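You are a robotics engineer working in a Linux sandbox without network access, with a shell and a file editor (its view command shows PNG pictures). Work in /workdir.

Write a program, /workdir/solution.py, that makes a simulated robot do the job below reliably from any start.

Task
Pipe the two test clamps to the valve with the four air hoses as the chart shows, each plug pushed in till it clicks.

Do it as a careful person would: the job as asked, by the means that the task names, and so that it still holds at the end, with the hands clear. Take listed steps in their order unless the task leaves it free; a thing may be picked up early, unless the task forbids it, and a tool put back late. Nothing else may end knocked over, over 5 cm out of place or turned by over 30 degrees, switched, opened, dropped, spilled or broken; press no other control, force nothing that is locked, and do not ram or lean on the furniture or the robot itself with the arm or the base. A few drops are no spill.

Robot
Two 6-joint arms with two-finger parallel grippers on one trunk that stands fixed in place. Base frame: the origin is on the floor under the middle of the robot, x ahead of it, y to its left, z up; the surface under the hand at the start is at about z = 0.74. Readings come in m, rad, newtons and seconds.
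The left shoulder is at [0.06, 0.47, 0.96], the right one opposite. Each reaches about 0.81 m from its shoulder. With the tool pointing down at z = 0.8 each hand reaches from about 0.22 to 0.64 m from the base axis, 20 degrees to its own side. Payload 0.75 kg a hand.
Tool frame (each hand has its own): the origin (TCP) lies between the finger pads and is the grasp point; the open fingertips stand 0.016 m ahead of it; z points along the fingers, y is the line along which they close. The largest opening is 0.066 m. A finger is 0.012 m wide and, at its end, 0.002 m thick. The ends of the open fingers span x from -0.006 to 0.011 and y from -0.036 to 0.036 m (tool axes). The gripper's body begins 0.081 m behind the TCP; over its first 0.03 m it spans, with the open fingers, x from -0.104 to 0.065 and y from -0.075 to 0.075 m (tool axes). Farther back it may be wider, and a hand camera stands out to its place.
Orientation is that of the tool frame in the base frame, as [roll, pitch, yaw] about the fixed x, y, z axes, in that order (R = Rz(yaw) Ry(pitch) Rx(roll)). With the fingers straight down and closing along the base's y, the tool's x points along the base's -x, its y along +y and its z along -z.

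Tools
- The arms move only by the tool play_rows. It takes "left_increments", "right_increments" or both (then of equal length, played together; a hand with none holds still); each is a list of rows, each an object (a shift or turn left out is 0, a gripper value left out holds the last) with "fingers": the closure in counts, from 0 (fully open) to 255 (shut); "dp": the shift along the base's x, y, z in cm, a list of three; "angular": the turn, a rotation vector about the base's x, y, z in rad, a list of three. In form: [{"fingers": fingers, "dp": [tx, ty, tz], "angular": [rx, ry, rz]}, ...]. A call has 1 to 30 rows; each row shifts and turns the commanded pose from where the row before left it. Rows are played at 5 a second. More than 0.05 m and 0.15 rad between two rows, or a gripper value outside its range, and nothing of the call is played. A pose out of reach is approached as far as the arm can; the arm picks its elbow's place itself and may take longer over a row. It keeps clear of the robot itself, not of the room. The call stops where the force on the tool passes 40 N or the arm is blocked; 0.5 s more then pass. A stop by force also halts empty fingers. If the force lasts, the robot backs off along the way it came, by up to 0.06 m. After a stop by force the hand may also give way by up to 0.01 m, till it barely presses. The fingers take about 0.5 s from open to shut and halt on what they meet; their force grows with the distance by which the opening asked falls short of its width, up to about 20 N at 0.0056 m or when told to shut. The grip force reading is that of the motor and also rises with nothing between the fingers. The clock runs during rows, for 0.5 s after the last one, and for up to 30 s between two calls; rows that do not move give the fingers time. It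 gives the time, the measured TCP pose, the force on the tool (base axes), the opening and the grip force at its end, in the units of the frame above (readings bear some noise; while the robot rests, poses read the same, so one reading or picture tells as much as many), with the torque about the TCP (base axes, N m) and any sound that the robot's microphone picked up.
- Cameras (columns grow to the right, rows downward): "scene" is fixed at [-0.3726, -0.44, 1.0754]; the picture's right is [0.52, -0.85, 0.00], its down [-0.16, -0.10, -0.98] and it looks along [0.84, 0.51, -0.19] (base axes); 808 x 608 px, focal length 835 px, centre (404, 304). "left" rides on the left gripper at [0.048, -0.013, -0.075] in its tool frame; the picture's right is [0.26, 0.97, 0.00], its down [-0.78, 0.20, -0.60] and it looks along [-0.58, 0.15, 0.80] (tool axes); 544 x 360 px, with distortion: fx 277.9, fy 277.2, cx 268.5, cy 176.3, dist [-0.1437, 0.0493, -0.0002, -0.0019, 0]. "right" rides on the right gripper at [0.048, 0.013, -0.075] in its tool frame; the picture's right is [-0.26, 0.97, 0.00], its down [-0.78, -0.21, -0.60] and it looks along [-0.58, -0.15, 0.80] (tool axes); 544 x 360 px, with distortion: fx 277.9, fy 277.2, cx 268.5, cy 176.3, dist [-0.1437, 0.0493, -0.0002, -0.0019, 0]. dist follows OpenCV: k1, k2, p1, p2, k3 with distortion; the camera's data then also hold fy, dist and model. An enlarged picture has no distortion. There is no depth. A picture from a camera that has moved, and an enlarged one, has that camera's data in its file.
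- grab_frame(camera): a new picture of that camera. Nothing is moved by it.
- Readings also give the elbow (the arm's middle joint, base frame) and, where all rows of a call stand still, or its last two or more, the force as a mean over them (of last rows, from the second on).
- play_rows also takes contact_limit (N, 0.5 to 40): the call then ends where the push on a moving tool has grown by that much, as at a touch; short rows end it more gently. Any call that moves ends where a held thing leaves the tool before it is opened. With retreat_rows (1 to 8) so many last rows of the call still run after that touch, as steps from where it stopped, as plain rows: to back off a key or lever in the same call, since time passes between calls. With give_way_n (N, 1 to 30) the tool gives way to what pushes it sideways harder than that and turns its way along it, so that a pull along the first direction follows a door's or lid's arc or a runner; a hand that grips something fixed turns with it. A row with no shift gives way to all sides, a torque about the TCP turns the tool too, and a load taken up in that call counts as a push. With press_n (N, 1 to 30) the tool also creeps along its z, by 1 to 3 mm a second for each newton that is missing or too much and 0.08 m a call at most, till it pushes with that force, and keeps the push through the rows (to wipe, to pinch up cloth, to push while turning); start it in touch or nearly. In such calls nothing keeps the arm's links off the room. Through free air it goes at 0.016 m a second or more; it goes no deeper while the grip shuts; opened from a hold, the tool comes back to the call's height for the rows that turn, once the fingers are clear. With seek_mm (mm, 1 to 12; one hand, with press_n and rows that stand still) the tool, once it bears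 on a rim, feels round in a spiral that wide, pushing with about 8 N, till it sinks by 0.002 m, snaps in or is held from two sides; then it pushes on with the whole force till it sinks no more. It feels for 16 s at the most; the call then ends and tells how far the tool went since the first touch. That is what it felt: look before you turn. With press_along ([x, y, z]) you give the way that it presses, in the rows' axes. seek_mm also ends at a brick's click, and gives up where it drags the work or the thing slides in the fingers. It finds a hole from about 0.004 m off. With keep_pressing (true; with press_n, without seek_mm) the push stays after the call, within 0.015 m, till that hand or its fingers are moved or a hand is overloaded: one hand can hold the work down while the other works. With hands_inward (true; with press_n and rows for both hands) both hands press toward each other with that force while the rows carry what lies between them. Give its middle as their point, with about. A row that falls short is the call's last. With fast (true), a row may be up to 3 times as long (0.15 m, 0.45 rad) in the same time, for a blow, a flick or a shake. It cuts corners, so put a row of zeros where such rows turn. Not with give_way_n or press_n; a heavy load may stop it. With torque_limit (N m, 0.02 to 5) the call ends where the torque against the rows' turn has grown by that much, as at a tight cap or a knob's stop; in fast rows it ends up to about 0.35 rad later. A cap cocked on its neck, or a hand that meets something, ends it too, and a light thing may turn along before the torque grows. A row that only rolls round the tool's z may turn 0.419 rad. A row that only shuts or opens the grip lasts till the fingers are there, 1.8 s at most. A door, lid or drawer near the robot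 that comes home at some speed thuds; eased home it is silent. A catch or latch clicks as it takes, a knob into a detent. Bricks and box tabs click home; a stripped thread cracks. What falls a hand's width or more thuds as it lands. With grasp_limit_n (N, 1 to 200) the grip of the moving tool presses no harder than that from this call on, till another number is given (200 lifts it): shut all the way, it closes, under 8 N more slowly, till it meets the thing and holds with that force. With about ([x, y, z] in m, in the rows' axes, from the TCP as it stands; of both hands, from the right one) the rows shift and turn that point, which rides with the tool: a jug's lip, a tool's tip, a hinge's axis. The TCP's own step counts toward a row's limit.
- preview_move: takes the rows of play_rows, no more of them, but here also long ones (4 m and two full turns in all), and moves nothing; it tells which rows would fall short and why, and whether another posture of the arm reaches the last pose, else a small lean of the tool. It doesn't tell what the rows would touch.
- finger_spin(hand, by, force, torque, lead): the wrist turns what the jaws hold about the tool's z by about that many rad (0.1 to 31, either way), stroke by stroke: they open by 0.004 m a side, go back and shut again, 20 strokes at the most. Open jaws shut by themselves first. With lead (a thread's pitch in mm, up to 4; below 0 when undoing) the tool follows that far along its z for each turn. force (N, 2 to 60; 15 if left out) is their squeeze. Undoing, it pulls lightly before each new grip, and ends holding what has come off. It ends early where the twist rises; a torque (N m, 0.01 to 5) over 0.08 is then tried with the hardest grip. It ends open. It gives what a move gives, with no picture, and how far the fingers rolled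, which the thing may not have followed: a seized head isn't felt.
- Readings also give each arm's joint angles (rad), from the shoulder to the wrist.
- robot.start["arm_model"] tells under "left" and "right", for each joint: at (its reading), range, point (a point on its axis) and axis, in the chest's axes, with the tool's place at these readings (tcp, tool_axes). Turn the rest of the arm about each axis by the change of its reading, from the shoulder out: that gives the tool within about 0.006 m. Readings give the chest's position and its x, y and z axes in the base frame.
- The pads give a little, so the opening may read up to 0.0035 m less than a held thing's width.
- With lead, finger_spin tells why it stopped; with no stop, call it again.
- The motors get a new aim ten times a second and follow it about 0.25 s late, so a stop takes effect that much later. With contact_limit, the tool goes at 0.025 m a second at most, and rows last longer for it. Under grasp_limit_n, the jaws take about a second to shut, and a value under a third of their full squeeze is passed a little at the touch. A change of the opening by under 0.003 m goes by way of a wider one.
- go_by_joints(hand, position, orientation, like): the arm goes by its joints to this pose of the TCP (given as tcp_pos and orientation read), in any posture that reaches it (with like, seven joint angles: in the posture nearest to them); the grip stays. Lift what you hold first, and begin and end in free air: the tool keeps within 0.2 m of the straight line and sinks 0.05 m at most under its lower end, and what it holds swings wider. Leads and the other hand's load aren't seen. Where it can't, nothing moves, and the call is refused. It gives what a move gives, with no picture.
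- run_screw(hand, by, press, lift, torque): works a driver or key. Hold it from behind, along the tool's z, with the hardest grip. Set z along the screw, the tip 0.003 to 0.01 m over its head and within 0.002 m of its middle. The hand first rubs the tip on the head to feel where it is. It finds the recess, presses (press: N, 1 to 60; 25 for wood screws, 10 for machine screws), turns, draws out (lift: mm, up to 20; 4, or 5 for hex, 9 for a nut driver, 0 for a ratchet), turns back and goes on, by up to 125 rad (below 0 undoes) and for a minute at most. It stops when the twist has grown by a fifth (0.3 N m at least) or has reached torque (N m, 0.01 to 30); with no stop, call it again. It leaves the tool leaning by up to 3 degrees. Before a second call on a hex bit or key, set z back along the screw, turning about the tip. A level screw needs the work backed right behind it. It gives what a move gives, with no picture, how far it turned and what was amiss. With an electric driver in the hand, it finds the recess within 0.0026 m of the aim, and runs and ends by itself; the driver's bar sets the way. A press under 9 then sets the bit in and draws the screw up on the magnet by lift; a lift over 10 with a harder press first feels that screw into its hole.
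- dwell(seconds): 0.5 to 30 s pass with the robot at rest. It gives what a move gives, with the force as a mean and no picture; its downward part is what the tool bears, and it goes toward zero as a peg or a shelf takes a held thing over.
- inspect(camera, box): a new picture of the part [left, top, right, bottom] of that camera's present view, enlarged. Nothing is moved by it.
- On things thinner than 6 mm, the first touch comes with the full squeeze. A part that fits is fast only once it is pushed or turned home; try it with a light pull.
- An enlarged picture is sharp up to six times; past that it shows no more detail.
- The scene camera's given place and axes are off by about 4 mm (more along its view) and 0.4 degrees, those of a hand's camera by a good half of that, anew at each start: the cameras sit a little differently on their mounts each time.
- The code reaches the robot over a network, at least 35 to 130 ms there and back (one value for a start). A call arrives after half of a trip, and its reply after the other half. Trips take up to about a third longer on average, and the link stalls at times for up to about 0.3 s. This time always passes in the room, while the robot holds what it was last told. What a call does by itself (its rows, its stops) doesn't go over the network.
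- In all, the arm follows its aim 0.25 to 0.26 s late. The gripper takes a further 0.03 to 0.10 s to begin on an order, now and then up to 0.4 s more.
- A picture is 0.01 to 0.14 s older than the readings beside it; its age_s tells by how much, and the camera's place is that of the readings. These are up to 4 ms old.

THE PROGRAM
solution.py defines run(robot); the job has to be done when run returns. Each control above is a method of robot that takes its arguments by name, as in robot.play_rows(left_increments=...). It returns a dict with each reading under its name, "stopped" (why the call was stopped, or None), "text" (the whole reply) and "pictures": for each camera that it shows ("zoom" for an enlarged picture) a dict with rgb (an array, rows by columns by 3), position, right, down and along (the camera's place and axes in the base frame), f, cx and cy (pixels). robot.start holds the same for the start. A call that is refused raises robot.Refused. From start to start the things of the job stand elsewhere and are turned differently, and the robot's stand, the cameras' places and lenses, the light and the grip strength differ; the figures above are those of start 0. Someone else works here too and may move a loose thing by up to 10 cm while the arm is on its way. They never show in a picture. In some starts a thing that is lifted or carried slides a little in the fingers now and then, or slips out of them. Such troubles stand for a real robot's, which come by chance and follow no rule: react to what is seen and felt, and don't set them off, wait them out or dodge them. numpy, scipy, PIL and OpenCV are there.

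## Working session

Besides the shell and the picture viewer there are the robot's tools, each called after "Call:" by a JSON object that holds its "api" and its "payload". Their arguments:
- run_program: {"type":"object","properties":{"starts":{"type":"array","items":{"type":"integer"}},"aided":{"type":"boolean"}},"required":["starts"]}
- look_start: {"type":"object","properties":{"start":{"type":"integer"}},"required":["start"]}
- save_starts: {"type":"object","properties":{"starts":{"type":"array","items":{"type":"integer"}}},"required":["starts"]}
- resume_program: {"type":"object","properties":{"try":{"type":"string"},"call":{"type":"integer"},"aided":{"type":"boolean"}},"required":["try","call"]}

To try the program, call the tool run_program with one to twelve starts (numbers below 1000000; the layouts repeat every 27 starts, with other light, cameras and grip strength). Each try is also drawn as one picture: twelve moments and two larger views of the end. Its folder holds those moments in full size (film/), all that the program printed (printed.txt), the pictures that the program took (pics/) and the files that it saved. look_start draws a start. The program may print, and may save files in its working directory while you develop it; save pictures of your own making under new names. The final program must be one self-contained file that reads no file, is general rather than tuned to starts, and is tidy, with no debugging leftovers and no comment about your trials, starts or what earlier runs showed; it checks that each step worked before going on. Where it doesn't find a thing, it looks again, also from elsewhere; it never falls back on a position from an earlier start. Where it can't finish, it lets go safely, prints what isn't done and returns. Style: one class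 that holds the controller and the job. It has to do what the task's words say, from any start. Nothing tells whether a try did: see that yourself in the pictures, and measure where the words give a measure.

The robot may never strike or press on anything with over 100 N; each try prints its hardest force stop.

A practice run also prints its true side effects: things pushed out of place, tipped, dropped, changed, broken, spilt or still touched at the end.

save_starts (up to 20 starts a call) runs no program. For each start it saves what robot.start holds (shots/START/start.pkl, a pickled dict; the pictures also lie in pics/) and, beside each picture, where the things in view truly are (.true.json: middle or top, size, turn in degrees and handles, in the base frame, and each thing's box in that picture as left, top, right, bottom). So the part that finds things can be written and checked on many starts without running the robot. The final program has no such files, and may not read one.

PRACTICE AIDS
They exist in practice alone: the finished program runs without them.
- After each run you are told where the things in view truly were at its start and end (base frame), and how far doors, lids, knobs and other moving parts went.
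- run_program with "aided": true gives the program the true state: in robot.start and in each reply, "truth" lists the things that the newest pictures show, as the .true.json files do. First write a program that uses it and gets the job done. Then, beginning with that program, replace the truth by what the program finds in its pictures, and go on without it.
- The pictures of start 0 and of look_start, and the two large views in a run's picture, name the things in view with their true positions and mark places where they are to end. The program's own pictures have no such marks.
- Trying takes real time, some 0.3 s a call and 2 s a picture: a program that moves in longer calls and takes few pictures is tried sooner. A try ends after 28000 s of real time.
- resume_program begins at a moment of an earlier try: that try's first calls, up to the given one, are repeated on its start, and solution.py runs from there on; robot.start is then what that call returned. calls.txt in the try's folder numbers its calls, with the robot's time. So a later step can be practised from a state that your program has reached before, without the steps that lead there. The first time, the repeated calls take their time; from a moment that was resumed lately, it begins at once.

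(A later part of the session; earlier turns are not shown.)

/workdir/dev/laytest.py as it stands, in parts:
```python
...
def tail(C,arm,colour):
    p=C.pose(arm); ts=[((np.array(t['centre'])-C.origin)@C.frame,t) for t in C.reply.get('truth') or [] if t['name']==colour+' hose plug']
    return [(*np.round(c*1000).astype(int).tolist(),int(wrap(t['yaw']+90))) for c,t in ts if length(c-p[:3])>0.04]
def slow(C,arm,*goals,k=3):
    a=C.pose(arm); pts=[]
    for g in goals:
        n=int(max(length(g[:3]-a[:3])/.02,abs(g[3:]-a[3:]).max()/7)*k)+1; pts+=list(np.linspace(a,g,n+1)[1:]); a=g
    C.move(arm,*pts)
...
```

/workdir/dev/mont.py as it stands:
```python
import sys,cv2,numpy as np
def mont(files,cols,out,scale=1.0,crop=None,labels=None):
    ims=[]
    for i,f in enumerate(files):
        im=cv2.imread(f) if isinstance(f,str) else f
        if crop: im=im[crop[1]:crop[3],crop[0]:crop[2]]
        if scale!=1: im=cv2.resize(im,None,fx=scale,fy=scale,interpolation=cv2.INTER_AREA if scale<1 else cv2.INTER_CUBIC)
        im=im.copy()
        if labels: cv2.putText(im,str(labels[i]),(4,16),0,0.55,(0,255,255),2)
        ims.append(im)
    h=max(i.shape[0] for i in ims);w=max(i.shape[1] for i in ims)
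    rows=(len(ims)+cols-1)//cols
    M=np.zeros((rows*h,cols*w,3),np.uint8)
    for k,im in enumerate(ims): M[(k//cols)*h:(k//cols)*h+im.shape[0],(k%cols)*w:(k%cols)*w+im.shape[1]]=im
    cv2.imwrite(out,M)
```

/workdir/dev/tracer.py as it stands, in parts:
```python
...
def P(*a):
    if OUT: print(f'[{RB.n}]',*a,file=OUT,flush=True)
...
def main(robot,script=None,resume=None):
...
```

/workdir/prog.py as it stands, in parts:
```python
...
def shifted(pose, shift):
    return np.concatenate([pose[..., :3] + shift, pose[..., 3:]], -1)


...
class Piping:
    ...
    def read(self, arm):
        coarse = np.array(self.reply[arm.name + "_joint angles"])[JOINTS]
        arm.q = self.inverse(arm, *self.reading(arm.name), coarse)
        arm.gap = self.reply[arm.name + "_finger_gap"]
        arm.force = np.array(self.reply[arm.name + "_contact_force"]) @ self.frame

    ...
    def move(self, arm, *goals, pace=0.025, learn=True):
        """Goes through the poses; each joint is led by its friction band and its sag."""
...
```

```bash
cd /workdir; sed -n 700,1100p prog.py
```

```text
            height = spot.place[2] - spot.radius + (abs(axes[:, 2]) @ [0.006, fingers.mean(), FINGERTIP])
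            depth = (spot.place[2] - height - 0.002 * axes[:, 2, 0]) / axes[:, 2, 2]
            poses[:, :3] = spot.place - 0.002 * axes[:, :, 0] - depth[:, None] * axes[:, :, 2]
            poses[:, :2] += sideways * (fingers[0] - fingers[1]) / 2
            possible = (self.overreach(arm, poses) < 0) & ~self.collides(poses) & ~self.collides(drawn_back(poses, 0.05))
            costs = crowding + (ways[:, 2] / 15) ** 2 + (spot.radius == HOSE_RADIUS) * (1 + ways[:, 1] / 40)
            grips += [SimpleNamespace(arm=arm, spot=spot, pose=pose, opening=fingers.sum(), cost=cost, to_insert=to_insert)
                      for pose, cost in zip(poses[possible], costs[possible])]
        return sorted(grips, key=lambda grip: grip.cost)

    def look_closely(self, grip, colour):
        """The grip as it has to be, seen from just above it."""
        view = self.picture(grip.arm, HOVER)
        scene = self.scene(self.survey([view]), colour)
        spots = scene.plugs if grip.spot.radius == SLEEVE_RADIUS else scene.bits
        spots = [spot for spot in spots if length(spot.place - grip.spot.place) < 0.04]
        if grip.spot.radius == SLEEVE_RADIUS:
            for plug in spots:
                self.measure_lying(view, plug)
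        grips = [other for other in self.grips(grip.arm, scene, spots, grip.to_insert)
                 if abs(wrap(other.pose[3] - grip.pose[3])) < 60]
        return min(grips, default=None, key=lambda other: other.cost + length(other.pose[4:] - grip.pose[4:]) / 8
                   + length(other.spot.place - grip.spot.place) / 0.01)

    def home_in(self, grip, colour):
        """Hovers over the spot, and looks again till the grip is as planned."""
        arm, misses = grip.arm, 0
        self.move(arm, drawn_back(grip.pose, 0.13), pace=0.035)
        self.set_fingers(arm, 0.027 if grip.pose[0] > -0.05 else 0.045)
        for _ in range(4):
            self.move(arm, drawn_back(shifted(grip.pose, np.r_[0.01 * misses * along(grip.pose[3]), 0]), 0.05 + 0.01 * misses))
            seen = self.look_closely(grip, colour)
            if not seen:
                misses += 1
            elif length(seen.pose[:3] - grip.pose[:3]) < 0.014 and abs(wrap(seen.pose[3:] - grip.pose[3:])).max() < 12:
                return seen
            if misses > 2:
                break
            grip = seen or grip
        raise RuntimeError(f"no hold on the {colour} hose where it was seen")

    def touch_down(self, arm, pose):
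        """Comes down along the fingers in short steps till their tips touch the bench."""
        for distance in (0.036, 0.026, 0.018, 0.012, 0.008, 0.005, 0.002, -0.001, -0.004, -0.007):
            sag, force = arm.sag, arm.force[2]
            self.move(arm, drawn_back(pose, distance))
            if distance < 0.015 and arm.force[2] > force + 6:
                arm.sag = sag
                self.move(arm, drawn_back(self.pose(arm), 0.001))
                return

    def take(self, grip, colour):
        """Comes down over the spot till the fingertips touch the bench, and shuts the fingers."""
        arm = grip.arm
        self.tried_spots.append(grip.spot.place)
        grip = self.home_in(grip, colour)
        self.set_fingers(arm, grip.opening)
        self.touch_down(arm, grip.pose)
        self.set_fingers(arm, 0)
        self.check_hold(arm, grip.spot.radius)
        arm.put_down = drawn_back(self.pose(arm), 0.003)
        self.move(arm, drawn_back(self.pose(arm), 0.04))
        self.check_hold(arm, grip.spot.radius)
        self.tried_spots.pop()
        return grip

    @staticmethod
    def check_hold(arm, radius):
        if not -0.0035 < arm.gap - 2 * radius < 0.001:
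            raise RuntimeError(f"the {arm.name} fingers do not hold what they should")

    @staticmethod
    def over_bench(pose):
        """The nearest pose in which a hand can turn freely in front of the rig."""
        return np.r_[min(pose[0], -0.09), pose[1], max(pose[2], 0.065), pose[3:]]

    def let_go(self, arm):
        self.set_fingers(arm, max(arm.gap, 0.004) + 0.01)
        arm.put_down = None
        self.move(arm, drawn_back(self.pose(arm), 0.03))
        self.move(arm, drawn_back(self.pose(arm), 0.1))
        self.set_fingers(arm, FULL_OPENING)

    def plan_shift(self, scene, end):
        """The grip and goal that leave the end of the hose best placed for the arm that fits it."""
        def beyond(values, limit):
            return 100 * np.maximum(values - limit, 0)

        arm, side = scene.arm, scene.arm.side
        nearest = max(self.edge + 0.08, STAND_FRONT + 0.1 - self.origin[0])
        goals = np.array(list(product(np.arange(-0.06, nearest - 0.04, -0.02), np.arange(-0.15, 0.56, 0.02) * side,
                                      np.array([65, 90, 115]) * side)))
        places, headings, ones = goals[:, :2], goals[:, 2], np.ones(len(goals))
        clearance = cv2.distanceTransform((~scene.others).astype(np.uint8), cv2.DIST_L2, 5) / 1000
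        spots = [spot for spot in scene.plugs + scene.bits if length(spot.place - end) < 0.3]
        best = (np.inf, None, None)
        for grip in [grip for each in self.arms for grip in self.grips(each, scene, spots, False)]:
            spot, trail = grip.spot, length(end - grip.spot.place)
            forwards = spot.heading + 180 * (along(spot.heading) @ (end - spot.place)[:2] < 0)
            swing, way = wrap(headings - forwards), places - spot.place[:2]
            landing = places + trail * along(headings)
            picks = np.c_[landing, 0.016 * ones, headings, TILT * ones, 0 * ones]
            drops = np.c_[places, (grip.pose[2] + 0.004) * ones, grip.pose[3] + swing, grip.pose[4] * ones, 0 * ones]
            cost = (grip.cost + (grip.arm is not arm) + 12 * trail + 4 * length(way) + abs(swing) / 60
                    + 2 * self.failures_at(spot)
                    + beyond(self.overreach(arm, picks), -0.03) + beyond(-length(landing - end[:2]), -0.04)
                    + beyond(landing[:, 0], -0.07) / 3 + beyond(-landing[:, 0], -nearest) / 2
                    + beyond(-sample(clearance, landing), -0.03) + beyond(-sample(clearance, places), -0.02) / 2)
            possible = self.overreach(grip.arm, drops) < 0
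            if scene.anchors:
                slack = max(HOSE_LENGTH - trail - 0.08, length(spot.place - scene.anchors[0]))
                possible &= length(places - scene.anchors[0][:2]) < slack
            else:
                cost += beyond(-way @ along(forwards), 0) / 8
            choice = np.where(possible, cost, np.inf).argmin()
            if possible[choice] and cost[choice] < best[0]:
                best = (cost[choice], grip, drops[choice])
        if best[1] is None:
            raise RuntimeError(f"the {scene.colour} hose offers no hold")
        return best[1:]

    def failures_at(self, spot):
        return sum(length(spot.place - tried) < 0.025 for tried in self.tried_spots)

    def shift(self, scene, end):
        """Carries the end of a hose to a free place within its arm's reach."""
        planned, goal = self.plan_shift(scene, end)
        arm = self.take(planned, scene.colour).arm
        lift = [0, 0, min(0.04 + 0.55 * length(end - planned.spot.place), 0.15)]
        self.move(arm, self.over_bench(shifted(arm.put_down, lift)), self.over_bench(shifted(goal, lift)), goal)
        self.let_go(arm)

    def lay_out(self, arm, port):
        """Lifts the whole hose by the plug in hand and lays it down with its tail beside the rig.

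        A hose that trails towards the middle is first drawn out from under the others.
        """
        pose, to_port = self.pose(arm), [0, port[1], 0]
        if pose[3] * arm.side > 30:
            lifting = [way for way in DRAWING * arm.mirror if (way[1] - pose[1]) * arm.side > 0] + [HANGING * arm.mirror]
        else:
            lifting = [np.r_[pose[:2] - 0.1 * along(pose[3]), 0.3, pose[3], 45, 0]]
        laying = shifted(LAYING * arm.mirror, to_port)
        self.move(arm, *lifting, laying[0], pace=0.02)
        self.listen(self.robot.dwell(seconds=3))
        self.move(arm, *laying[1:], pace=0.02)
        arm.put_down = shifted(SET_ASIDE * arm.mirror, to_port)

    def hangs_over(self, arm, colour):
        """Whether the hose in hand runs over the bench's edge, as the other hand sees it."""
        other = self.arms[arm.side > 0]
        self.move(other, LOOKOUT * other.mirror, pace=0.035)
        hose = self.top_view(self.picture(other, HOVER)).masks[colour]
        return (hose & (GRID[..., 0] < self.edge + 0.02) & (GRID[..., 1] * arm.side > -0.1)).sum() > 50

    # ---- Plugging in ----

    def measure_held(self, arm, colour, expected, last):
        """Where the plug is in the fingers ([x, y, z, tilt, skew]) and where the port is."""
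        view = self.picture(arm, SLIT)
        maps = self.material_maps(view, colour)

        def parts(x):
            return plug_parts(view.tcp + view.tool @ x[:3], view.tool @ plug_axis(x)) + port_parts(x[5:])

        spread = np.array([0.004, 0.0015, 0.001, 4, 1, 0.003, 0.003, 0.003])
        return fit_outline(view, maps, parts, last, expected, spread)[0]

    @staticmethod
    def in_line(layout, roll, distance):
        """The pose that has the plug on the port's axis with its tip this far before the port."""
        pose = np.array([0, 0, 0, 0, layout[3], roll], float)
        pose[:3] = layout[5:] - [distance, 0, 0] - tool_axes(pose) @ (layout[:3] + NOSE * plug_axis(layout))
        return pose

    def mouth(self, arm, layout):
        """The pose that has the plug's tip at the port, leaning no more than the arm's reach demands."""
        for roll in -arm.side * np.arange(31):
            if self.overreach(arm, self.in_line(layout, roll, -0.02)) < 0:
                break
        return shifted(self.in_line(layout, roll, 0), arm.bias)

    def line_up(self, arm, colour, expected, layout, aim):
        """Brings the plug's tip just before the port, measuring both on the way."""
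        mouth = shifted(self.mouth(arm, layout), aim)
        self.move(arm, shifted(mouth, [-0.036, 0, 0]))
        for distance in (0.028, 0.019, 0.005):
            for _ in range(6):
                rest = mouth[0] - self.pose(arm)[0]
                if rest > distance:
                    self.advance(arm, mouth, 0.001 + rest / 8)
            if distance > 0.01:
                self.check_hold(arm, SLEEVE_RADIUS)
                layout = self.measure_held(arm, colour, expected, layout)
                mouth = shifted(self.mouth(arm, layout), aim)
        if layout[0] > 0.009 or self.collides(shifted(mouth, [SEATED - 0.004, 0, 0])):
            raise RuntimeError(f"the {colour} plug has shifted in the fingers")
        return layout, mouth

    def push(self, arm, mouth):
        """Pushes along the port's axis, ever harder, till the plug clicks or sticks. Gives the depth."""
        free, force, depth = arm.force[0], 0, self.pose(arm)[0] - mouth[0]
        self.heard = ""
        while not self.clicked() and depth < 0.02 and force < (13 if depth < ENTERED else 45):
            before = depth
            if force:
                self.press(arm, mouth, force)
            else:
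                self.advance(arm, mouth, 0.0015, learn=False)
            depth, resistance = self.pose(arm)[0] - mouth[0], free - arm.force[0]
            if depth - before < 0.001 or (not force and resistance > 3):
                force += 3
            if length(arm.force) > 32 or (depth < ENTERED and resistance > 11):
                break
        if self.clicked():
            self.press(arm, mouth, min(force, 12))
        self.aim(arm, [arm.q + arm.sag])
        return depth

    def clicked(self):
        return self.heard.rfind("snap") > self.heard.rfind("pop")

    def push_from_behind(self, arm, mouth, layout):
        """Takes hold of a plug that is half in behind its sleeve, where the fingers cannot slide, and pushes."""
        behind = shifted(mouth, [layout[0] - 0.022, 0, 0])
        self.set_fingers(arm, 0.02)
        self.move(arm, shifted(behind, [0.002, 0, 0]))
        self.advance(arm, behind, 0.003)
        self.advance(arm, behind, 0.002)
        self.set_fingers(arm, 0)
        self.push(arm, behind)

    def insert(self, arm, colour, name):
        """Pushes the plug in hand into its port till it clicks."""
        layout = expected = np.r_[0.002, 0, 0.0103, TILT, 0, PORTS[name]]
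        before = shifted(self.mouth(arm, layout), [-0.043, 0, 0])
        self.move(arm, before)
        for aim in AIMS * [1, arm.side, 1]:
            layout, mouth = self.line_up(arm, colour, expected, layout, aim)
            entered = self.push(arm, mouth) > ENTERED
            if self.clicked():
                arm.bias += np.clip(aim + (self.pose(arm) - mouth)[:3], -0.002, 0.002) * [0, 0.4, 0.4]
            elif entered:
                self.push_from_behind(arm, mouth, layout)
            if entered or self.clicked():
                break
        if not self.clicked():
            raise RuntimeError(f"the {colour} plug does not click into {name}")

    def plug_in(self, grip, colour):
        arm = self.take(grip, colour).arm
        name = next(name for name in CHART[colour] if name not in self.fitted)
        if self.ports_fitted(colour):
            self.move(arm, self.over_bench(self.pose(arm)), self.over_bench(np.r_[PORTS[name], 0, TILT, 0]))
        else:
            for _ in range(4):
                self.lay_out(arm, PORTS[name])
                if not self.hangs_over(arm, colour):
                    break
        self.insert(arm, colour, name)
        self.fitted.add(name)
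        self.heights, self.tries[colour] = self.obstacles(), 0
        self.let_go(arm)

    # ---- The job ----

    def put_back(self, arm):
        if arm.put_down is not None and arm.gap > 0.002:
            above, pose = drawn_back(arm.put_down, 0.04), self.pose(arm)
            self.move(arm, np.r_[min(pose[0], -0.06), pose[1:]], self.over_bench(pose), self.over_bench(above), above, arm.put_down)

    def recover(self):
        """Lays down what a hand still holds and lifts both hands clear."""
        for arm in self.arms:
            self.attempt(self.put_back, arm)
            if arm.gap < 0.05:
                self.attempt(self.let_go, arm)

    def next_step(self, bench):
        """The colour, method and arguments of the most promising step.

        A hose that is begun is finished first, and of crossed hoses the upper one goes first.
        """
        scenes = [self.scene(bench, colour) for colour in CHART if len(self.ports_fitted(colour)) < 2]
        options = []
        for order, scene in enumerate(scenes):
            rank = order / 2 + 1.5 * self.tries[scene.colour] - 10 * len(scene.anchors)
            rank += sum(8 * self.lies_under(bench.masks, scene.colour, other.colour) for other in scenes)
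            for grip in self.grips(scene.arm, scene, scene.plugs, True):
                cost = grip.cost + 2 * self.failures_at(grip.spot) + 1.5 * (grip.spot.heading * scene.arm.side < 0)
                options.append((rank + cost, scene.colour, self.plug_in, grip, scene.colour))
            end = self.loose_end(scene)
            if end is not None:
                options.append((rank + 4.5, scene.colour, self.shift, scene, end))
        if not options:
            raise RuntimeError("no loose hose is in sight")
        return min(options, key=lambda option: option[0])[1:]

    def do_step(self, variant):
        colour, step, *arguments = self.next_step(self.overview(variant))
        self.tries[colour] += 1
        step(*arguments)

    def attempt(self, step, *arguments):
        """Whether the step went through."""
        try:
            step(*arguments)
            return True
        except (RuntimeError, self.robot.Refused) as setback:
            print(f"Setback: {setback}.")
            return False

    def work(self):
        self.find_rig()
        self.pipe()

    def pipe(self):
        setbacks = 0
        for _ in range(ROUNDS):
            if len(self.fitted) == len(PORTS):
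                break
            if not self.attempt(self.do_step, setbacks):
                setbacks += 1
                self.recover()
        for arm in self.arms:
            self.attempt(self.park, arm)


def run(robot):
    Piping(robot).work()
```

```bash
cd /workdir; cat dev/tracer.py; cat src/stub.py; cat dev/laytest.py; cat solution.py
```

```text
"""dev harness: runs prog.Piping with logging, overlays, snapshots"""
import sys,os,time,pickle,traceback,importlib
sys.path[:0]=['/workdir','/workdir/dev']
import prog
from prog import *
np.set_printoptions(precision=1,suppress=True,linewidth=220)
BG={'blue':(255,80,0),'black':(0,0,0),'green':(0,170,0),'red':(0,0,255),'brass':(0,200,255)}
MM=np.array([1000,1000,1000,1,1,1])
def px(p): return (int((p[1]-GRID[0,0,1])*1000),int((p[0]-GRID[0,0,0])*1000))
class Rec:
    def __init__(s,robot,n=0): s._r=robot; s.start=robot.start; s.Refused=robot.Refused; s.log=[]; s.n=n; s.truth=[]; s.rgb=None
    def __getattr__(s,k):
        f=getattr(s._r,k)
        def g(**kw):
            r=f(**kw); s.n+=1
            if r.get('pictures'): s.rgb=list(r['pictures'].values())[0]['rgb']; s.truth=r.get('truth') or []
            t=r.get('text','')
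            for l in t.split('\n'):
                if l.startswith('stops so far'): continue
                if 'heard' in l: P('   HEARD',l)
                elif k not in('inspect','grab_frame') and not l.startswith(('time:','left_','right_','chest ','left joints allow','right joints allow','stopped in')): P('   TEXT',l)
            if r.get('stopped'): P('   STOPPED',r['stopped'])
            return r
        return g
OUT=None; RB=None; CAP=5
def P(*a):
    if OUT: print(f'[{RB.n}]',*a,file=OUT,flush=True)
def overlay(view,parts,col,im):
    k=im.shape[1]/view.light.shape[1]
    for m,pts in parts:
        cv2.polylines(im,[cv2.convexHull(np.rint(((project(view,pts)+.5)*k-.5)*16).astype(np.int32))],True,col,1,cv2.LINE_AA,4)
SHARE=[0]
_fit=prog.fit_outline
def fit(view,maps,parts_of,start,*a,**k):
    r=_fit(view,maps,parts_of,start,*a,**k); x=r[0]; SHARE[0]=r[1]
    if OUT:
        im=np.ascontiguousarray(view.rgb[...,::-1]); overlay(view,parts_of(start),(0,255,255),im); overlay(view,parts_of(x),(255,0,255),im)
        cv2.putText(im,'%.2f'%r[1],(480,20),0,.6,(255,255,255),2); cv2.imwrite(f'v{RB.n:04d}_fit.jpg',im)
    return r
prog.fit_outline=fit
class T(Piping):
    def picture(s,arm,*a,**k):
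        v=super().picture(arm,*a,**k); v.rgb=s.robot.rgb; v.n=s.robot.n; v.truth=s.robot.truth
        pickle.dump(v if 0 else dict(q=v.q,gap=v.gap,arm=arm.name,lens=v.lens,tcp=v.tcp,tool=v.tool,place=v.place,axes=v.axes,bench=arm.bench,eye=arm.eye,eye_axes=arm.eye_axes,truth=v.truth,origin=s.origin,frame=s.frame,rgb=v.rgb),open(f'view{v.n:04d}.pkl','wb'))
        return v
    def true_plugs(s,view,colour):
        return [((np.array(t['centre'])-s.origin)@s.frame,t['yaw']+90) for t in view.truth if t['name']==colour+' hose plug']
    def find_rig(s):
        super().find_rig(); P('rig',s.origin*1000,heading_of(s.frame[:,0]).round(1),'edge',s.edge,[np.degrees(a.offset) for a in s.arms],[np.round(a.bench,2) for a in s.arms])
    def survey(s,views):
        B=super().survey(views); B.views=views
        im=np.full(GRID.shape,150,np.uint8); im[np.any([v.seen for v in views],0)]=255
        for n in B.masks: im[B.masks[n]]=BG[n]
        for p in B.plugs: cv2.line(im,px(p.place),px(p.place[:2]+.05*along(p.heading)),(255,0,255),2)
        if len(views)>1: s._im=im; s._imn=s.robot.n; s.save()
        return B
    def overview(s,*a):
        s.snap(); P('ROUND t',round(s.reply['time']),'fitted',len(s.fitted)); return super().overview(*a)
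    def save(s): cv2.imwrite(f'v{s._imn:04d}_top.png',s._im[::-1,::-1][40:])
    def scene(s,B,colour,*a,**k):
        S=super().scene(B,colour,*a,**k); views=B.views
        if len(views)>1:
            for p in S.bits: cv2.circle(s._im,px(p.place),1,(0,255,255),-1)
            s.save()
        else: cv2.imwrite(f'v{s.robot.n:04d}_near.jpg',views[0].rgb[...,::-1])
        P('  scene',colour,len(views),[(np.round(p.place[:2]*1000),int(p.heading),round(float(p.score),2)) for p in S.plugs],len(S.bits),'| true',list({(*np.round(p[:3]*1000).astype(int).tolist(),int(wrap(h))) for v in views for p,h in s.true_plugs(v,colour)}))
        return S
    def plan_shift(s,*a,**k):
        P('  end',a[1]*1000); t=time.time(); r=super().plan_shift(*a,**k); g,goal=r[:2]
        P('  tow plan',g.arm.name,'r',g.spot.radius,g.pose*MM,'open',round(g.opening*1000),'cost',round(g.cost,2),'->',goal*MM,round(time.time()-t,1))
        cv2.arrowedLine(s._im,px(g.pose),px(goal),(0,120,255),2,tipLength=.05); s.save(); return r
    def look_closely(s,*a,**k):
        g=super().look_closely(*a,**k); P('  close',*((g.pose*MM,'open',round(g.opening*1000),'cost',round(g.cost,2)) if g else ['NONE'])); return g
    def take(s,grip,*a,**k):
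        cv2.circle(s._im,px(grip.pose),16,(0,120,255),2); s.save(); P(' take',grip.arm.name,grip.spot.radius,grip.pose*MM,'cost',round(grip.cost,2)); g=super().take(grip,*a,**k)
        P('  taken err',(drawn_back(grip.arm.put_down,-.003)-g.pose)*MM,'gap',round(grip.arm.gap*1000,1),'grip',s.reply[grip.arm.name+'_gripper_force']); return g
    def measure_held(s,arm,*a,**k):
        t=time.time(); r=super().measure_held(arm,*a,**k); P('  held',r[:5]*[1000,1000,1000,1,1],'port',r[5:]*1000,'pose',s.pose(arm)*MM,'gap',round(arm.gap*1000,1),'share %.2f'%SHARE[0]); return r
    def aim(s,arm,aims,*a,**k):
        super().aim(arm,aims,*a,**k)
        if getattr(s,'_verbose',0): P('     ',(s.pose(arm)-s.unwound(arm,s._ref))*MM,'F',arm.force,'gap',round(arm.gap*1000,1),'tip',s.true_tip(arm))
    def true_tip(s,arm):
        tcp=s.origin+s.frame@s.pose(arm)[:3]
        ts=[t for t in s.reply.get('truth') or [] if 'plug' in t['name'] and length(np.array(t['centre'])-tcp)<0.025]
        if not ts: return None
        t=ts[0]; o=np.array([min((.435,.485,.535),key=lambda v:abs(v-s.origin[0])),min((-.04,.01,.06),key=lambda v:abs(v-s.origin[1])),.74])
        c=np.array(t['centre']); port=min(ROW+o,key=lambda p:length(p-c)); h=wrap(t['yaw']+90)
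        return np.r_[(c+np.r_[.0285*along(h),0]-port)*1000,h]
    def verbose(s,f,*a,**k):
        s._verbose=1
        try: return f(*a,**k)
        finally: s._verbose=0
    def touch_down(s,arm,pose,*a,**k):
        s._ref=pose; n=s.robot.n; r=super().touch_down(arm,pose,*a,**k); P('  down in',s.robot.n-n); return r
    def push(s,arm,mouth,*a,**k):
        s._ref=mouth; P('  push from',(s.pose(arm)-mouth)*MM,'mouth',mouth*MM,'F',arm.force); r=s.verbose(super().push,arm,mouth,*a,**k); P('  pushed',s.clicked(),round(r*1000,1),'bias',arm.bias*1000); return r
    def let_go(s,arm,*a,**k):
        P('  let go',arm.name,s.pose(arm)*MM,'gap',round(arm.gap*1000,1)); super().let_go(arm,*a,**k)
    def attempt(s,step,*a):
        def logged(*a):
            try: step(*a)
            except RuntimeError as e: P('  RECOVER',repr(e)); raise
        return super().attempt(logged,*a)
    def next_step(s,*a):
        r=super().next_step(*a); P('ATTEMPT',r[1].__name__,[r[0]]+([next(n for n in CHART[r[0]] if n not in s.fitted)] if r[1].__name__=='plug_in' else [])); return r
    def lies_under(s,m,a,b):
        r=super().lies_under(m,a,b)
        if r: P('  under',a,b)
        return r
    def lay_out(s,*a):
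        super().lay_out(*a); s.shot('laid')
    def hangs_over(s,*a):
        r=super().hangs_over(*a); cv2.imwrite(f'v{s.robot.n:04d}_look.jpg',s.robot.rgb[...,::-1]); P('  HANGS' if r else '  tail fine'); return r
    def recover(s,*a):
        super().recover(*a); s._setbacks=getattr(s,'_setbacks',0)+1
        if s._setbacks>=CAP: raise SystemError('cap')
    def push_from_behind(s,*a):
        P('  BEHIND'); super().push_from_behind(*a)
    def shot(s,tag=''):
        r=s.robot.grab_frame(camera='scene'); cv2.imwrite(f'v{s.robot.n:04d}_scene.jpg',r['pictures']['scene']['rgb'][...,::-1])
        P('  shot',tag,[(t['name'].split()[0],*np.round(((np.array(t['centre'])-s.origin)@s.frame)*1000).astype(int).tolist(),int(wrap(t['yaw']+90))) for t in r.get('truth') or [] if 'plug' in t['name']])
    def tail(s,colour,arm):
        r=s.robot.grab_frame(camera='scene'); cv2.imwrite(f'v{s.robot.n:04d}_scene.jpg',r['pictures']['scene']['rgb'][...,::-1]); p=s.pose(arm)
        ts=[((np.array(t['centre'])-s.origin)@s.frame,t) for t in r.get('truth') or [] if t['name']==colour+' hose plug']
        return [(*np.round(c*1000).astype(int).tolist(),int(wrap(t['yaw']+90)),t.get('tilt')) for c,t in ts if length(c-p[:3])>0.04]
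    def snap(s):
        d={k:v for k,v in s.__dict__.items() if k not in('robot','sightings','_im')}; d['reply']={k:v for k,v in d['reply'].items() if k!='pictures'}
        pickle.dump(d,open(f'snap{s.robot.n}.pkl','wb'))
def main(robot,script=None,resume=None):
    global OUT,RB
    OUT=open('out.txt','w'); RB=Rec(robot,resume[1] if resume else 0); t0=time.time()
    try:
        if resume:
            C=T.__new__(T); C.__dict__.update(pickle.load(open(f'/workdir/runs/{resume[0]}/snap{resume[1]}.pkl','rb'))); C.robot=RB; C.sightings=[]
            for a in C.arms: a.__dict__.setdefault('limits',(np.array([[-3.05433, 3.05433], [-1.81514, 1.22173], [0.03491, 3.10669], [-3.05433, 3.05433], [-1.8326, 2.19911], [-3.05433, 3.05433]])+[.1,-.1]).T)
        else: C=T(RB)
        script(C) if script else C.work()
        P('END fitted',len(C.fitted),'t',C.reply['time'],'real',round(time.time()-t0)); print('fitted',len(C.fitted))
    except BaseException:
        P(traceback.format_exc()); print(traceback.format_exc()[-600:])
import sys; sys.path[:0]=['/workdir','/workdir/dev']
import tracer
def run(robot): tracer.main(robot)
import sys; sys.path[:0]=['/workdir','/workdir/dev']
import tracer, pickle
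from tracer import *
def tail(C,arm,colour):
    p=C.pose(arm); ts=[((np.array(t['centre'])-C.origin)@C.frame,t) for t in C.reply.get('truth') or [] if t['name']==colour+' hose plug']
    return [(*np.round(c*1000).astype(int).tolist(),int(wrap(t['yaw']+90))) for c,t in ts if length(c-p[:3])>0.04]
def slow(C,arm,*goals,k=3):
    a=C.pose(arm); pts=[]
    for g in goals:
        n=int(max(length(g[:3]-a[:3])/.02,abs(g[3:]-a[3:]).max()/7)*k)+1; pts+=list(np.linspace(a,g,n+1)[1:]); a=g
    C.move(arm,*pts)
def make(side,colour,yp,variants,reps):
  def script(C):
    C.reply=C.robot.start
    for a in C.arms: C.read(a); a.aim=a.q+a.sag
    arm=C.arms[side<0]; M=lambda L: shifted(np.array(L,float),[0,yp,0])*arm.mirror; L=M(LAYING); C.tail(colour,arm)
    for i in range(reps):
        for name,f in variants.items():
            log=[]; f(C,arm,L,M,lambda: log.append(tail(C,arm,colour)))
            P(name,*log,'=>',C.tail(colour,arm))
            pose=C.pose(arm)
            C.move(arm,np.r_[pose[:2]-.1*along(pose[3]),.3,pose[3],45,0],HANGING*arm.mirror,pace=.03); C.move(arm,L[0],pace=.02); C.robot.dwell(seconds=3)
  return script
import sys; sys.path[:0]=['/workdir','/workdir/dev']
from laytest import *
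def script(C):
    C.reply=C.robot.start
    for a in C.arms: C.read(a); a.aim=a.q+a.sag
    arm=C.arms[0]; colour='black'
    L=shifted(LAYING,[0,.025,0])*arm.mirror
    send=C.send
    def cut(arm,rows):
        send(arm,rows[:27])
        for i in range(3):
            P(C.pose(arm)*MM,C.tail(colour,arm),C.reply['time'],arm.gap)
        raise SystemExit
    C.send=cut
    C.move(arm,*L[1:],pace=.02)
def run(robot): tracer.main(robot,script,resume=('035_start2',28))
```

```bash
cd /workdir; cat dev/sm.py dev/lg.py dev/ed.py dev/vm.py; ls dev; ls runs | tail -20; cat dev/t12.py
```

```text
import sys,glob,re
# one-line story per run
for run in sorted(glob.glob('/workdir/runs/'+sys.argv[1]+'*'),key=lambda r:int(r.split('start')[-1])):
    o=[]; last=''
    for l in open(run+'/out.txt'):
        m=re.match(r'\[(\d+)\]',l); n=m.group(1) if m else ''
        m=re.search(r"ATTEMPT (\w+) \[(.*)\]",l)
        if m: a=m.group(2).replace("'",'').split(', '); o.append(f"{n}:"+('~'+a[0] if m.group(1)=='shift' else a[-1].replace(' ','')))
        m=re.match(r"\[\d+\]       \[ *(\S+).*F \[ *(\S+)",l)
        if m: last=m.groups()
        if 'HEARD' in l: o.append('(%d,%d)'%tuple(round(float(x)) for x in last) if 'snap' in l and 0 else '' if 'snap' in l else '<'+l.split('heard:')[-1].strip()+'>')
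        if 'pushed' in l: o.append(('' if 'True' in l else 'FAIL')+'(%d,%d)'%tuple(round(float(x)) for x in last))
        if 'RECOVER' in l: o.append('!'+l.split('Error')[-1].strip()[6:70])
        if 'HANGS' in l: o.append('HANGS')
        if 'BEHIND' in l: o.append('BEHIND')
        if 'close NONE' in l: o.append('?')
        if 'END' in l: o.append(l.split(']')[-1].strip())
        if 'Error' in l and 'RECOVER' not in l: o.append(l.strip()[:100])
    print(run.split('/')[-1],' '.join(x for x in o if x))
import sys,glob,re
# compact log: lg.py run [from to] [v]
for run in sorted(glob.glob('/workdir/runs/'+sys.argv[1]+'*' if '_' not in sys.argv[1] else '/workdir/runs/'+sys.argv[1])):
    print('==',run.split('/')[-1]); a,b=(int(sys.argv[2]),int(sys.argv[3])) if len(sys.argv)>3 else (0,99999); verbose='v' in sys.argv[2:]; last=None; n=0
    for l in open(run+'/out.txt'):
        m=re.match(r'\[(\d+)\]',l); n=int(m.group(1)) if m else n
        if not a<=n<=b: continue
        l=re.sub(r' +',' ',l.rstrip().replace('array(','').replace('np.complex64','')).replace('[ ','[').replace(' ]',']').replace('. ',' ').replace('.]',']').replace(']),','],').replace('.,',',')
        if not verbose:
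            if re.match(r'\[\d+\] \[',l): last=l; continue
            if ' scene ' in l or 'down in' in l: continue
            if last and ('HEARD' in l or 'pushed' in l): print(last); last=None
        print(l[:200])
class Ed:
    def __init__(s,f='/workdir/prog.py'): s.f=f; s.s=open(f).read()
    def rep(s,a,b,n=1):
        assert s.s.count(a)==n,(a,s.s.count(a)); s.s=s.s.replace(a,b)
    def between(s,a,b,new):
        i=s.s.index(a); j=s.s.index(b,i) if b else len(s.s); s.s=s.s[:i]+new+s.s[j:]
    def __enter__(s): return s
    def __exit__(s,t,*a):
        if t is None: open(s.f,'w').write(s.s)
import sys,glob,os; sys.path.insert(0,'/workdir/dev')
from mont import mont
import cv2
# vm.py run pattern [slice] cols width
run=sys.argv[1]; run=sorted(glob.glob('/workdir/runs/'+run+'*'))[-1]
fs=sorted(glob.glob(run+'/'+sys.argv[2]))
sel=eval('fs'+sys.argv[3]) if sys.argv[3].startswith('[') else [f for f in fs if ''.join(c for c in os.path.basename(f) if c.isdigit()).lstrip('0') in sys.argv[3].split(',')]
cols=int(sys.argv[4]); w=int(sys.argv[5]); ims=[]
for f in sel:
    im=cv2.imread(f); k=w/im.shape[1]; ims.append(cv2.resize(im,None,fx=k,fy=k,interpolation=cv2.INTER_AREA))
mont(ims,cols,'/workdir/tmp/p1.png',1,None,[os.path.basename(f)[:-4] for f in sel])
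__pycache__
an1.py
an2.py
an3.py
an4.py
an5.py
an6.py
an7.py
an8.py
bias.py
dx.py
ed.py
held.py
lab.py
laytest.py
lg.py
mont.py
plot.py
pm.py
rec.py
sm.py
t1.py
t10.py
t11.py
t12.py
t2.py
t3.py
t4.py
t5.py
t6.py
t7.py
t8.py
t9.py
tails.py
tracer.py
vm.py
vw.py
030_start3
030_start4
030_start8
031_start3
032_start3
033_start5
034_start0
034_start5
035_start1
035_start2
035_start5
035_start6
035_start7
035_start9
036_start2
037_start2
038_start2
039_start7
040_start2
041_start2
import sys,glob,pickle,re; sys.path[:0]=['/workdir','/workdir/dev']
from prog import *
from t10 import load
from multiprocessing import Pool
np.set_printoptions(precision=2,suppress=True,linewidth=200)
D=pickle.load(open('tmp/helds.pkl','rb'))
for d in D:
    if abs(d['o'][1]-.05)<1e-6: d['true'][1]+=.01
def one(a):
    d,fix,z0,spread=a; v=load(d['f']); last=d['last'].copy()
    if fix: v.tcp=v.tcp+v.tool@d['eye']; last[:3]-=d['eye']; last[:3]=last[:3]*[1,0,0]+[0,0,z0]
    ex=np.r_[.002,0,z0,20,0,PORTS[d['port']]]
    parts=lambda x: plug_parts(v.tcp+v.tool@x[:3],v.tool@plug_axis(x))+port_parts(x[5:])
    x,sh=fit_outline(v,Piping.material_maps(v,d['col']),parts,last,ex,np.array(spread))
    c=v.tcp+v.tool@(x[:3]+.0035*plug_axis(x))
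    return np.r_[((x[5:]-c)-d['true'])*1000*[1,d['side'],1],x[:3]*1000,x[3:5]]
if __name__=='__main__':
  col=np.array([d['col'] for d in D])
  with Pool(2) as p:
    for fix,z0,sp in eval(sys.argv[1]):
        E=np.array(p.map(one,[(d,fix,z0,sp) for d in D])); print(fix,z0,sp); print('  mean',E.mean(0),'sd',E.std(0),'max',abs(E[:,:3]-E[:,:3].mean(0)).max(0))
        for c in CHART: print('    ',c,E[col==c].mean(0)[:7],E[col==c].std(0)[:3])
```

```bash
cd /workdir; cat dev/t10.py dev/t11.py; nproc; free -g; du -sh runs
```

```text
import sys,glob,pickle; sys.path[:0]=['/workdir','/workdir/dev']
from prog import *
from mont import mont
np.set_printoptions(precision=1,suppress=True,linewidth=200)
def load(f):
    d=pickle.load(open(f,'rb')); r,g,b=np.moveaxis(np.log(blur(d['rgb'],.6)+10),-1,0)
    v=SimpleNamespace(**d); v.light=(r+g+b)/3; v.tint=r-g+1j*(b-g)-d['bench']; return v
def tips(v,x):
    k=x[3] if len(x)>3 else 0.6; s=x[4] if len(x)>4 else FINGER_SLOPE
    return [("sleeve",v.tcp+(x[:3]+np.array([(u*(0.006+s*d),side*(v.gap/2+o*(0.002+k*d)),FINGERTIP-d) for d in (0,0.012) for u in (-1,1) for o in (0,1)]))@v.tool.T) for side in (1,-1)]
if __name__=='__main__':
  ims=[]
  for run in sorted(glob.glob('runs/035*')+glob.glob('runs/025_start[034]'),key=lambda r:int(r.split('start')[-1])):
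    R={'left':[],'right':[]}
    for f in sorted(glob.glob(run+'/v*near.jpg'))[:10]:
        v=load(run+'/view'+f.split('/v')[-1][:4]+'.pkl')
        if abs(v.gap-.045)>.002: continue
        dark=np.clip((np.percentile(v.light,80)-v.light-.3)/1.2,0,1)
        z=np.array([0,0,0,.6,.35])
        x,sh=fit_outline(v,{'sleeve':dark,'brass':dark*0},lambda x:tips(v,x),z,z,np.array([.004,.004,.004,.2,.05]))
        R[v.arm].append(np.r_[x[:3]*1000,x[3:]*100,sh*100])
        if len(R[v.arm])==1:
            im=v.rgb[...,::-1].copy()
            for m,p in tips(v,x): cv2.polylines(im,[cv2.convexHull(np.rint(project(v,p)*16).astype(np.int32))],True,(255,0,255),1,cv2.LINE_AA,4)
            ims.append(im[170:])
    for a in R:
        if R[a]: print(run[5:],a,len(R[a]),np.median(R[a],0),np.std(R[a],0)[:3])
  mont(ims[:9],3,'tmp/p1.png',1)
import sys,glob,pickle,re; sys.path[:0]=['/workdir','/workdir/dev']
from prog import *
from t10 import load
np.set_printoptions(precision=1,suppress=True,linewidth=200)
def tips(v,x):
    return [("sleeve",v.tcp+(x+np.array([(0.002+u*(0.006+.24*d),side*(v.gap/2+o*(0.002+.38*d)),FINGERTIP-d) for d in (0,0.012) for u in (-1,1) for o in (0,1)]))@v.tool.T) for side in (1,-1)]
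D=[]
for run in sorted(glob.glob('runs/035*')+glob.glob('runs/025_start[034]'),key=lambda r:int(r.split('start')[-1])):
    R={'left':[],'right':[]}
    for f in sorted(glob.glob(run+'/v*near.jpg'))[:14]:
        v=load(run+'/view'+f.split('/v')[-1][:4]+'.pkl')
        if abs(v.gap-.045)>.002: continue
        dark=np.clip((np.percentile(v.light,80)-v.light-.3)/1.2,0,1); z=np.zeros(3)
        x,sh=fit_outline(v,{'sleeve':dark,'brass':dark*0},lambda x:tips(v,x),z,z,np.array([.004,.004,.004]))
        R[v.arm].append((sh,x))
    E={a:max(R[a],key=lambda t:t[0])[1] for a in R}; print(run,E['left']*1000,E['right']*1000)
    k=0
    for l in open(run+'/out.txt'):
        m=re.search(r"ATTEMPT plug_in \['(\w+)', '(.*)'\]",l)
        if m: col,port=m.groups(); k=0
        m=re.match(r'\[(\d+)\] +held \[(.*?)\] port \[(.*?)\]',l)
        if m:
            k+=1
            if k==2:
                n=int(m.group(1)); f=f'{run}/view{n:04d}.pkl'; v=load(f)
                o=np.array([min((.435,.485,.535),key=lambda u:abs(u-v.origin[0])),min((-.04,.01,.05,.06),key=lambda u:abs(u-v.origin[1])),.74])
                ts=[t for t in v.truth if t['name']==col+' hose plug' and length((np.array(t['centre'])-v.origin)@v.frame-v.tcp)<.03]
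                if ts: D.append(dict(f=f,col=col,port=port,eye=E[v.arm],last=np.r_[np.array(m.group(2).split(),float)/[1000,1000,1000,1,1],np.array(m.group(3).split(),float)/1000],true=PORTS[port]+o-np.array(ts[0]['centre']),side=1 if v.arm=='left' else -1,o=o,origin=v.origin))
pickle.dump(D,open('tmp/helds.pkl','wb')); print(len(D),{(d['f'][5:15],tuple(d['o']),tuple(d['origin'].round(4))) for d in D})
2
               total        used        free      shared  buff/cache   available
Mem:               3           0           3           0           0           3
Swap:              0           0           0
4.1G	runs
```

View /workdir/start0/pics/000_scene.png

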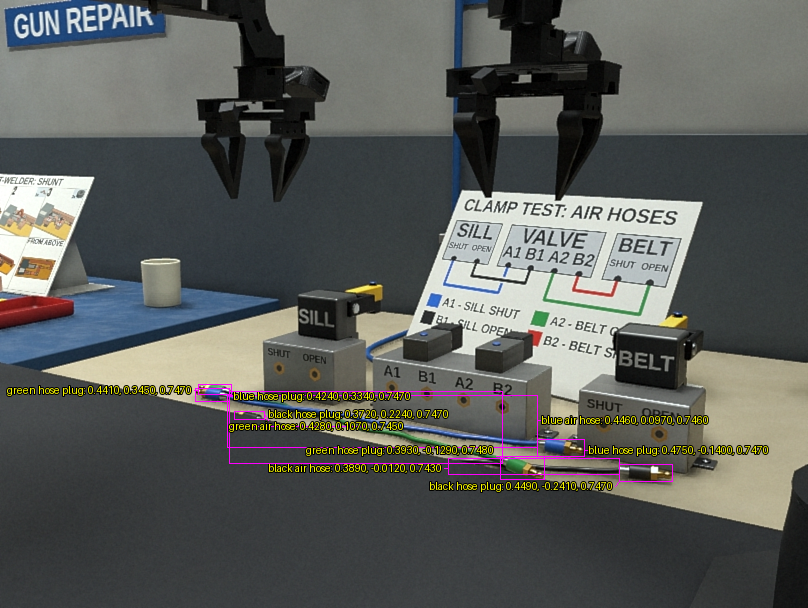

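```bash
cd /workdir; cp prog.py src/prog_041.py; cat > solution.py <<'E'
import sys; sys.path[:0]=['/workdir','/workdir/dev']
from laytest import *
def script(C):
    C.reply=C.robot.start
    for a in C.arms: C.read(a); a.aim=a.q+a.sag
    arm=C.arms[0]; colour='black'
    M=lambda L: shifted(np.array(L,float),[0,.025,0])*arm.mirror
    L=M([[-.035,.32,.45,-88,40,0],[-.045,.19,.36,-88,32,0],[-.055,.08,.24,-88,25,0],[-.065,.01,.14,-88,20,0],[-.075,0,.05,-85,20,0]])
    C.move(arm,*L,pace=.02)
    P('down',C.tail(colour,arm),C.reply['time'])
    for h in (-60,-40,-20,0):
        slow(C,arm,M([[-.075,0,.05,h,20,0]])[0],k=2); P(h,C.tail(colour,arm),C.reply['time'])
    for i in range(3):
        C.robot.dwell(seconds=20); P('wait',C.tail(colour,arm),C.reply['time'])
def run(robot): tracer.main(robot,script,resume=('035_start2',28))
E
```

```text
(no output)
```

Call:
{"api": "resume_program", "payload": {"try": "035_start2", "call": 53, "aided": true}}

```text
start 2: the program ran to its end; ended at 170 s after 17 calls; force stops 0; side effects: rig black a is still touched; picture: runs/042_start2/film.png
truly, at the start (base frame, m): blue air hose middle [0.46, -0.048, 0.743]; blue hose plug middle [0.462, 0.19, 0.747], turned 1.0 degrees; blue hose plug middle [0.468, -0.286, 0.747], turned -179.0 degrees; black air hose middle [0.403, -0.021, 0.743]; black hose plug middle [0.416, 0.217, 0.747], turned -2.0 degrees; black hose plug middle [0.403, -0.259, 0.747], turned 178.0 degrees; green air hose middle [0.365, 0.105, 0.743]; green hose plug middle [0.382, 0.342, 0.747], turned -3.0 degrees; green hose plug middle [0.359, -0.133, 0.747], turned 177.0 degrees; red air hose middle [0.322, -0.042, 0.743]; red hose plug middle [0.331, 0.196, 0.747],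 turned -1.0 degrees; red hose plug middle [0.324, -0.28, 0.747], turned 179.0 degrees
truly, at the end (base frame, m): blue air hose middle [0.46, -0.048, 0.743]; blue hose plug middle [0.462, 0.19, 0.748], turned 1.0 degrees; blue hose plug middle [0.468, -0.286, 0.747], turned -179.0 degrees; black air hose middle [0.393, 0.204, 0.752]; black hose plug middle [0.462, 0.035, 0.776], turned -90.0 degrees; black hose plug middle [0.453, 0.426, 0.748], turned -26.0 degrees; green air hose middle [0.365, 0.105, 0.743]; green hose plug middle [0.382, 0.342, 0.747], turned -3.0 degrees; green hose plug middle [0.359, -0.134, 0.747], turned 177.0 degrees; red air hose middle [0.322, -0.042, 0.743]; red hose plug middle [0.331, 0.196, 0.747], turned -1.0 degrees; red hose plug middle [0.324, -0.28, 0.747], turned 179.0 degrees; hose chart middle [0.858, 0.031, 0.873], turned -98.0 degrees
fitted 0
```

```bash
cd /workdir; cat runs/042_start2/out.txt; python3 dev/vm.py 042_start2 'v*scene.jpg' '[:6]' 3 500
```

```text
[31] down [(-34, 501, 7, 83, 90)] 98.7
[33] -60 [(-34, 486, 7, 75, 90)] 101.2
[35] -40 [(-40, 462, 7, 68, 90)] 103.2
[37] -20 [(-54, 438, 7, 65, 90)] 105.2
[39] 0 [(-69, 415, 7, 64, 90)] 107.2
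[41] wait [(-70, 415, 7, 64, 90)] 107.2
[43] wait [(-70, 414, 7, 64, 90)] 107.2
[45] wait [(-70, 414, 7, 64, 90)] 107.2
[45] END fitted 0 t 107.2 real 120
```

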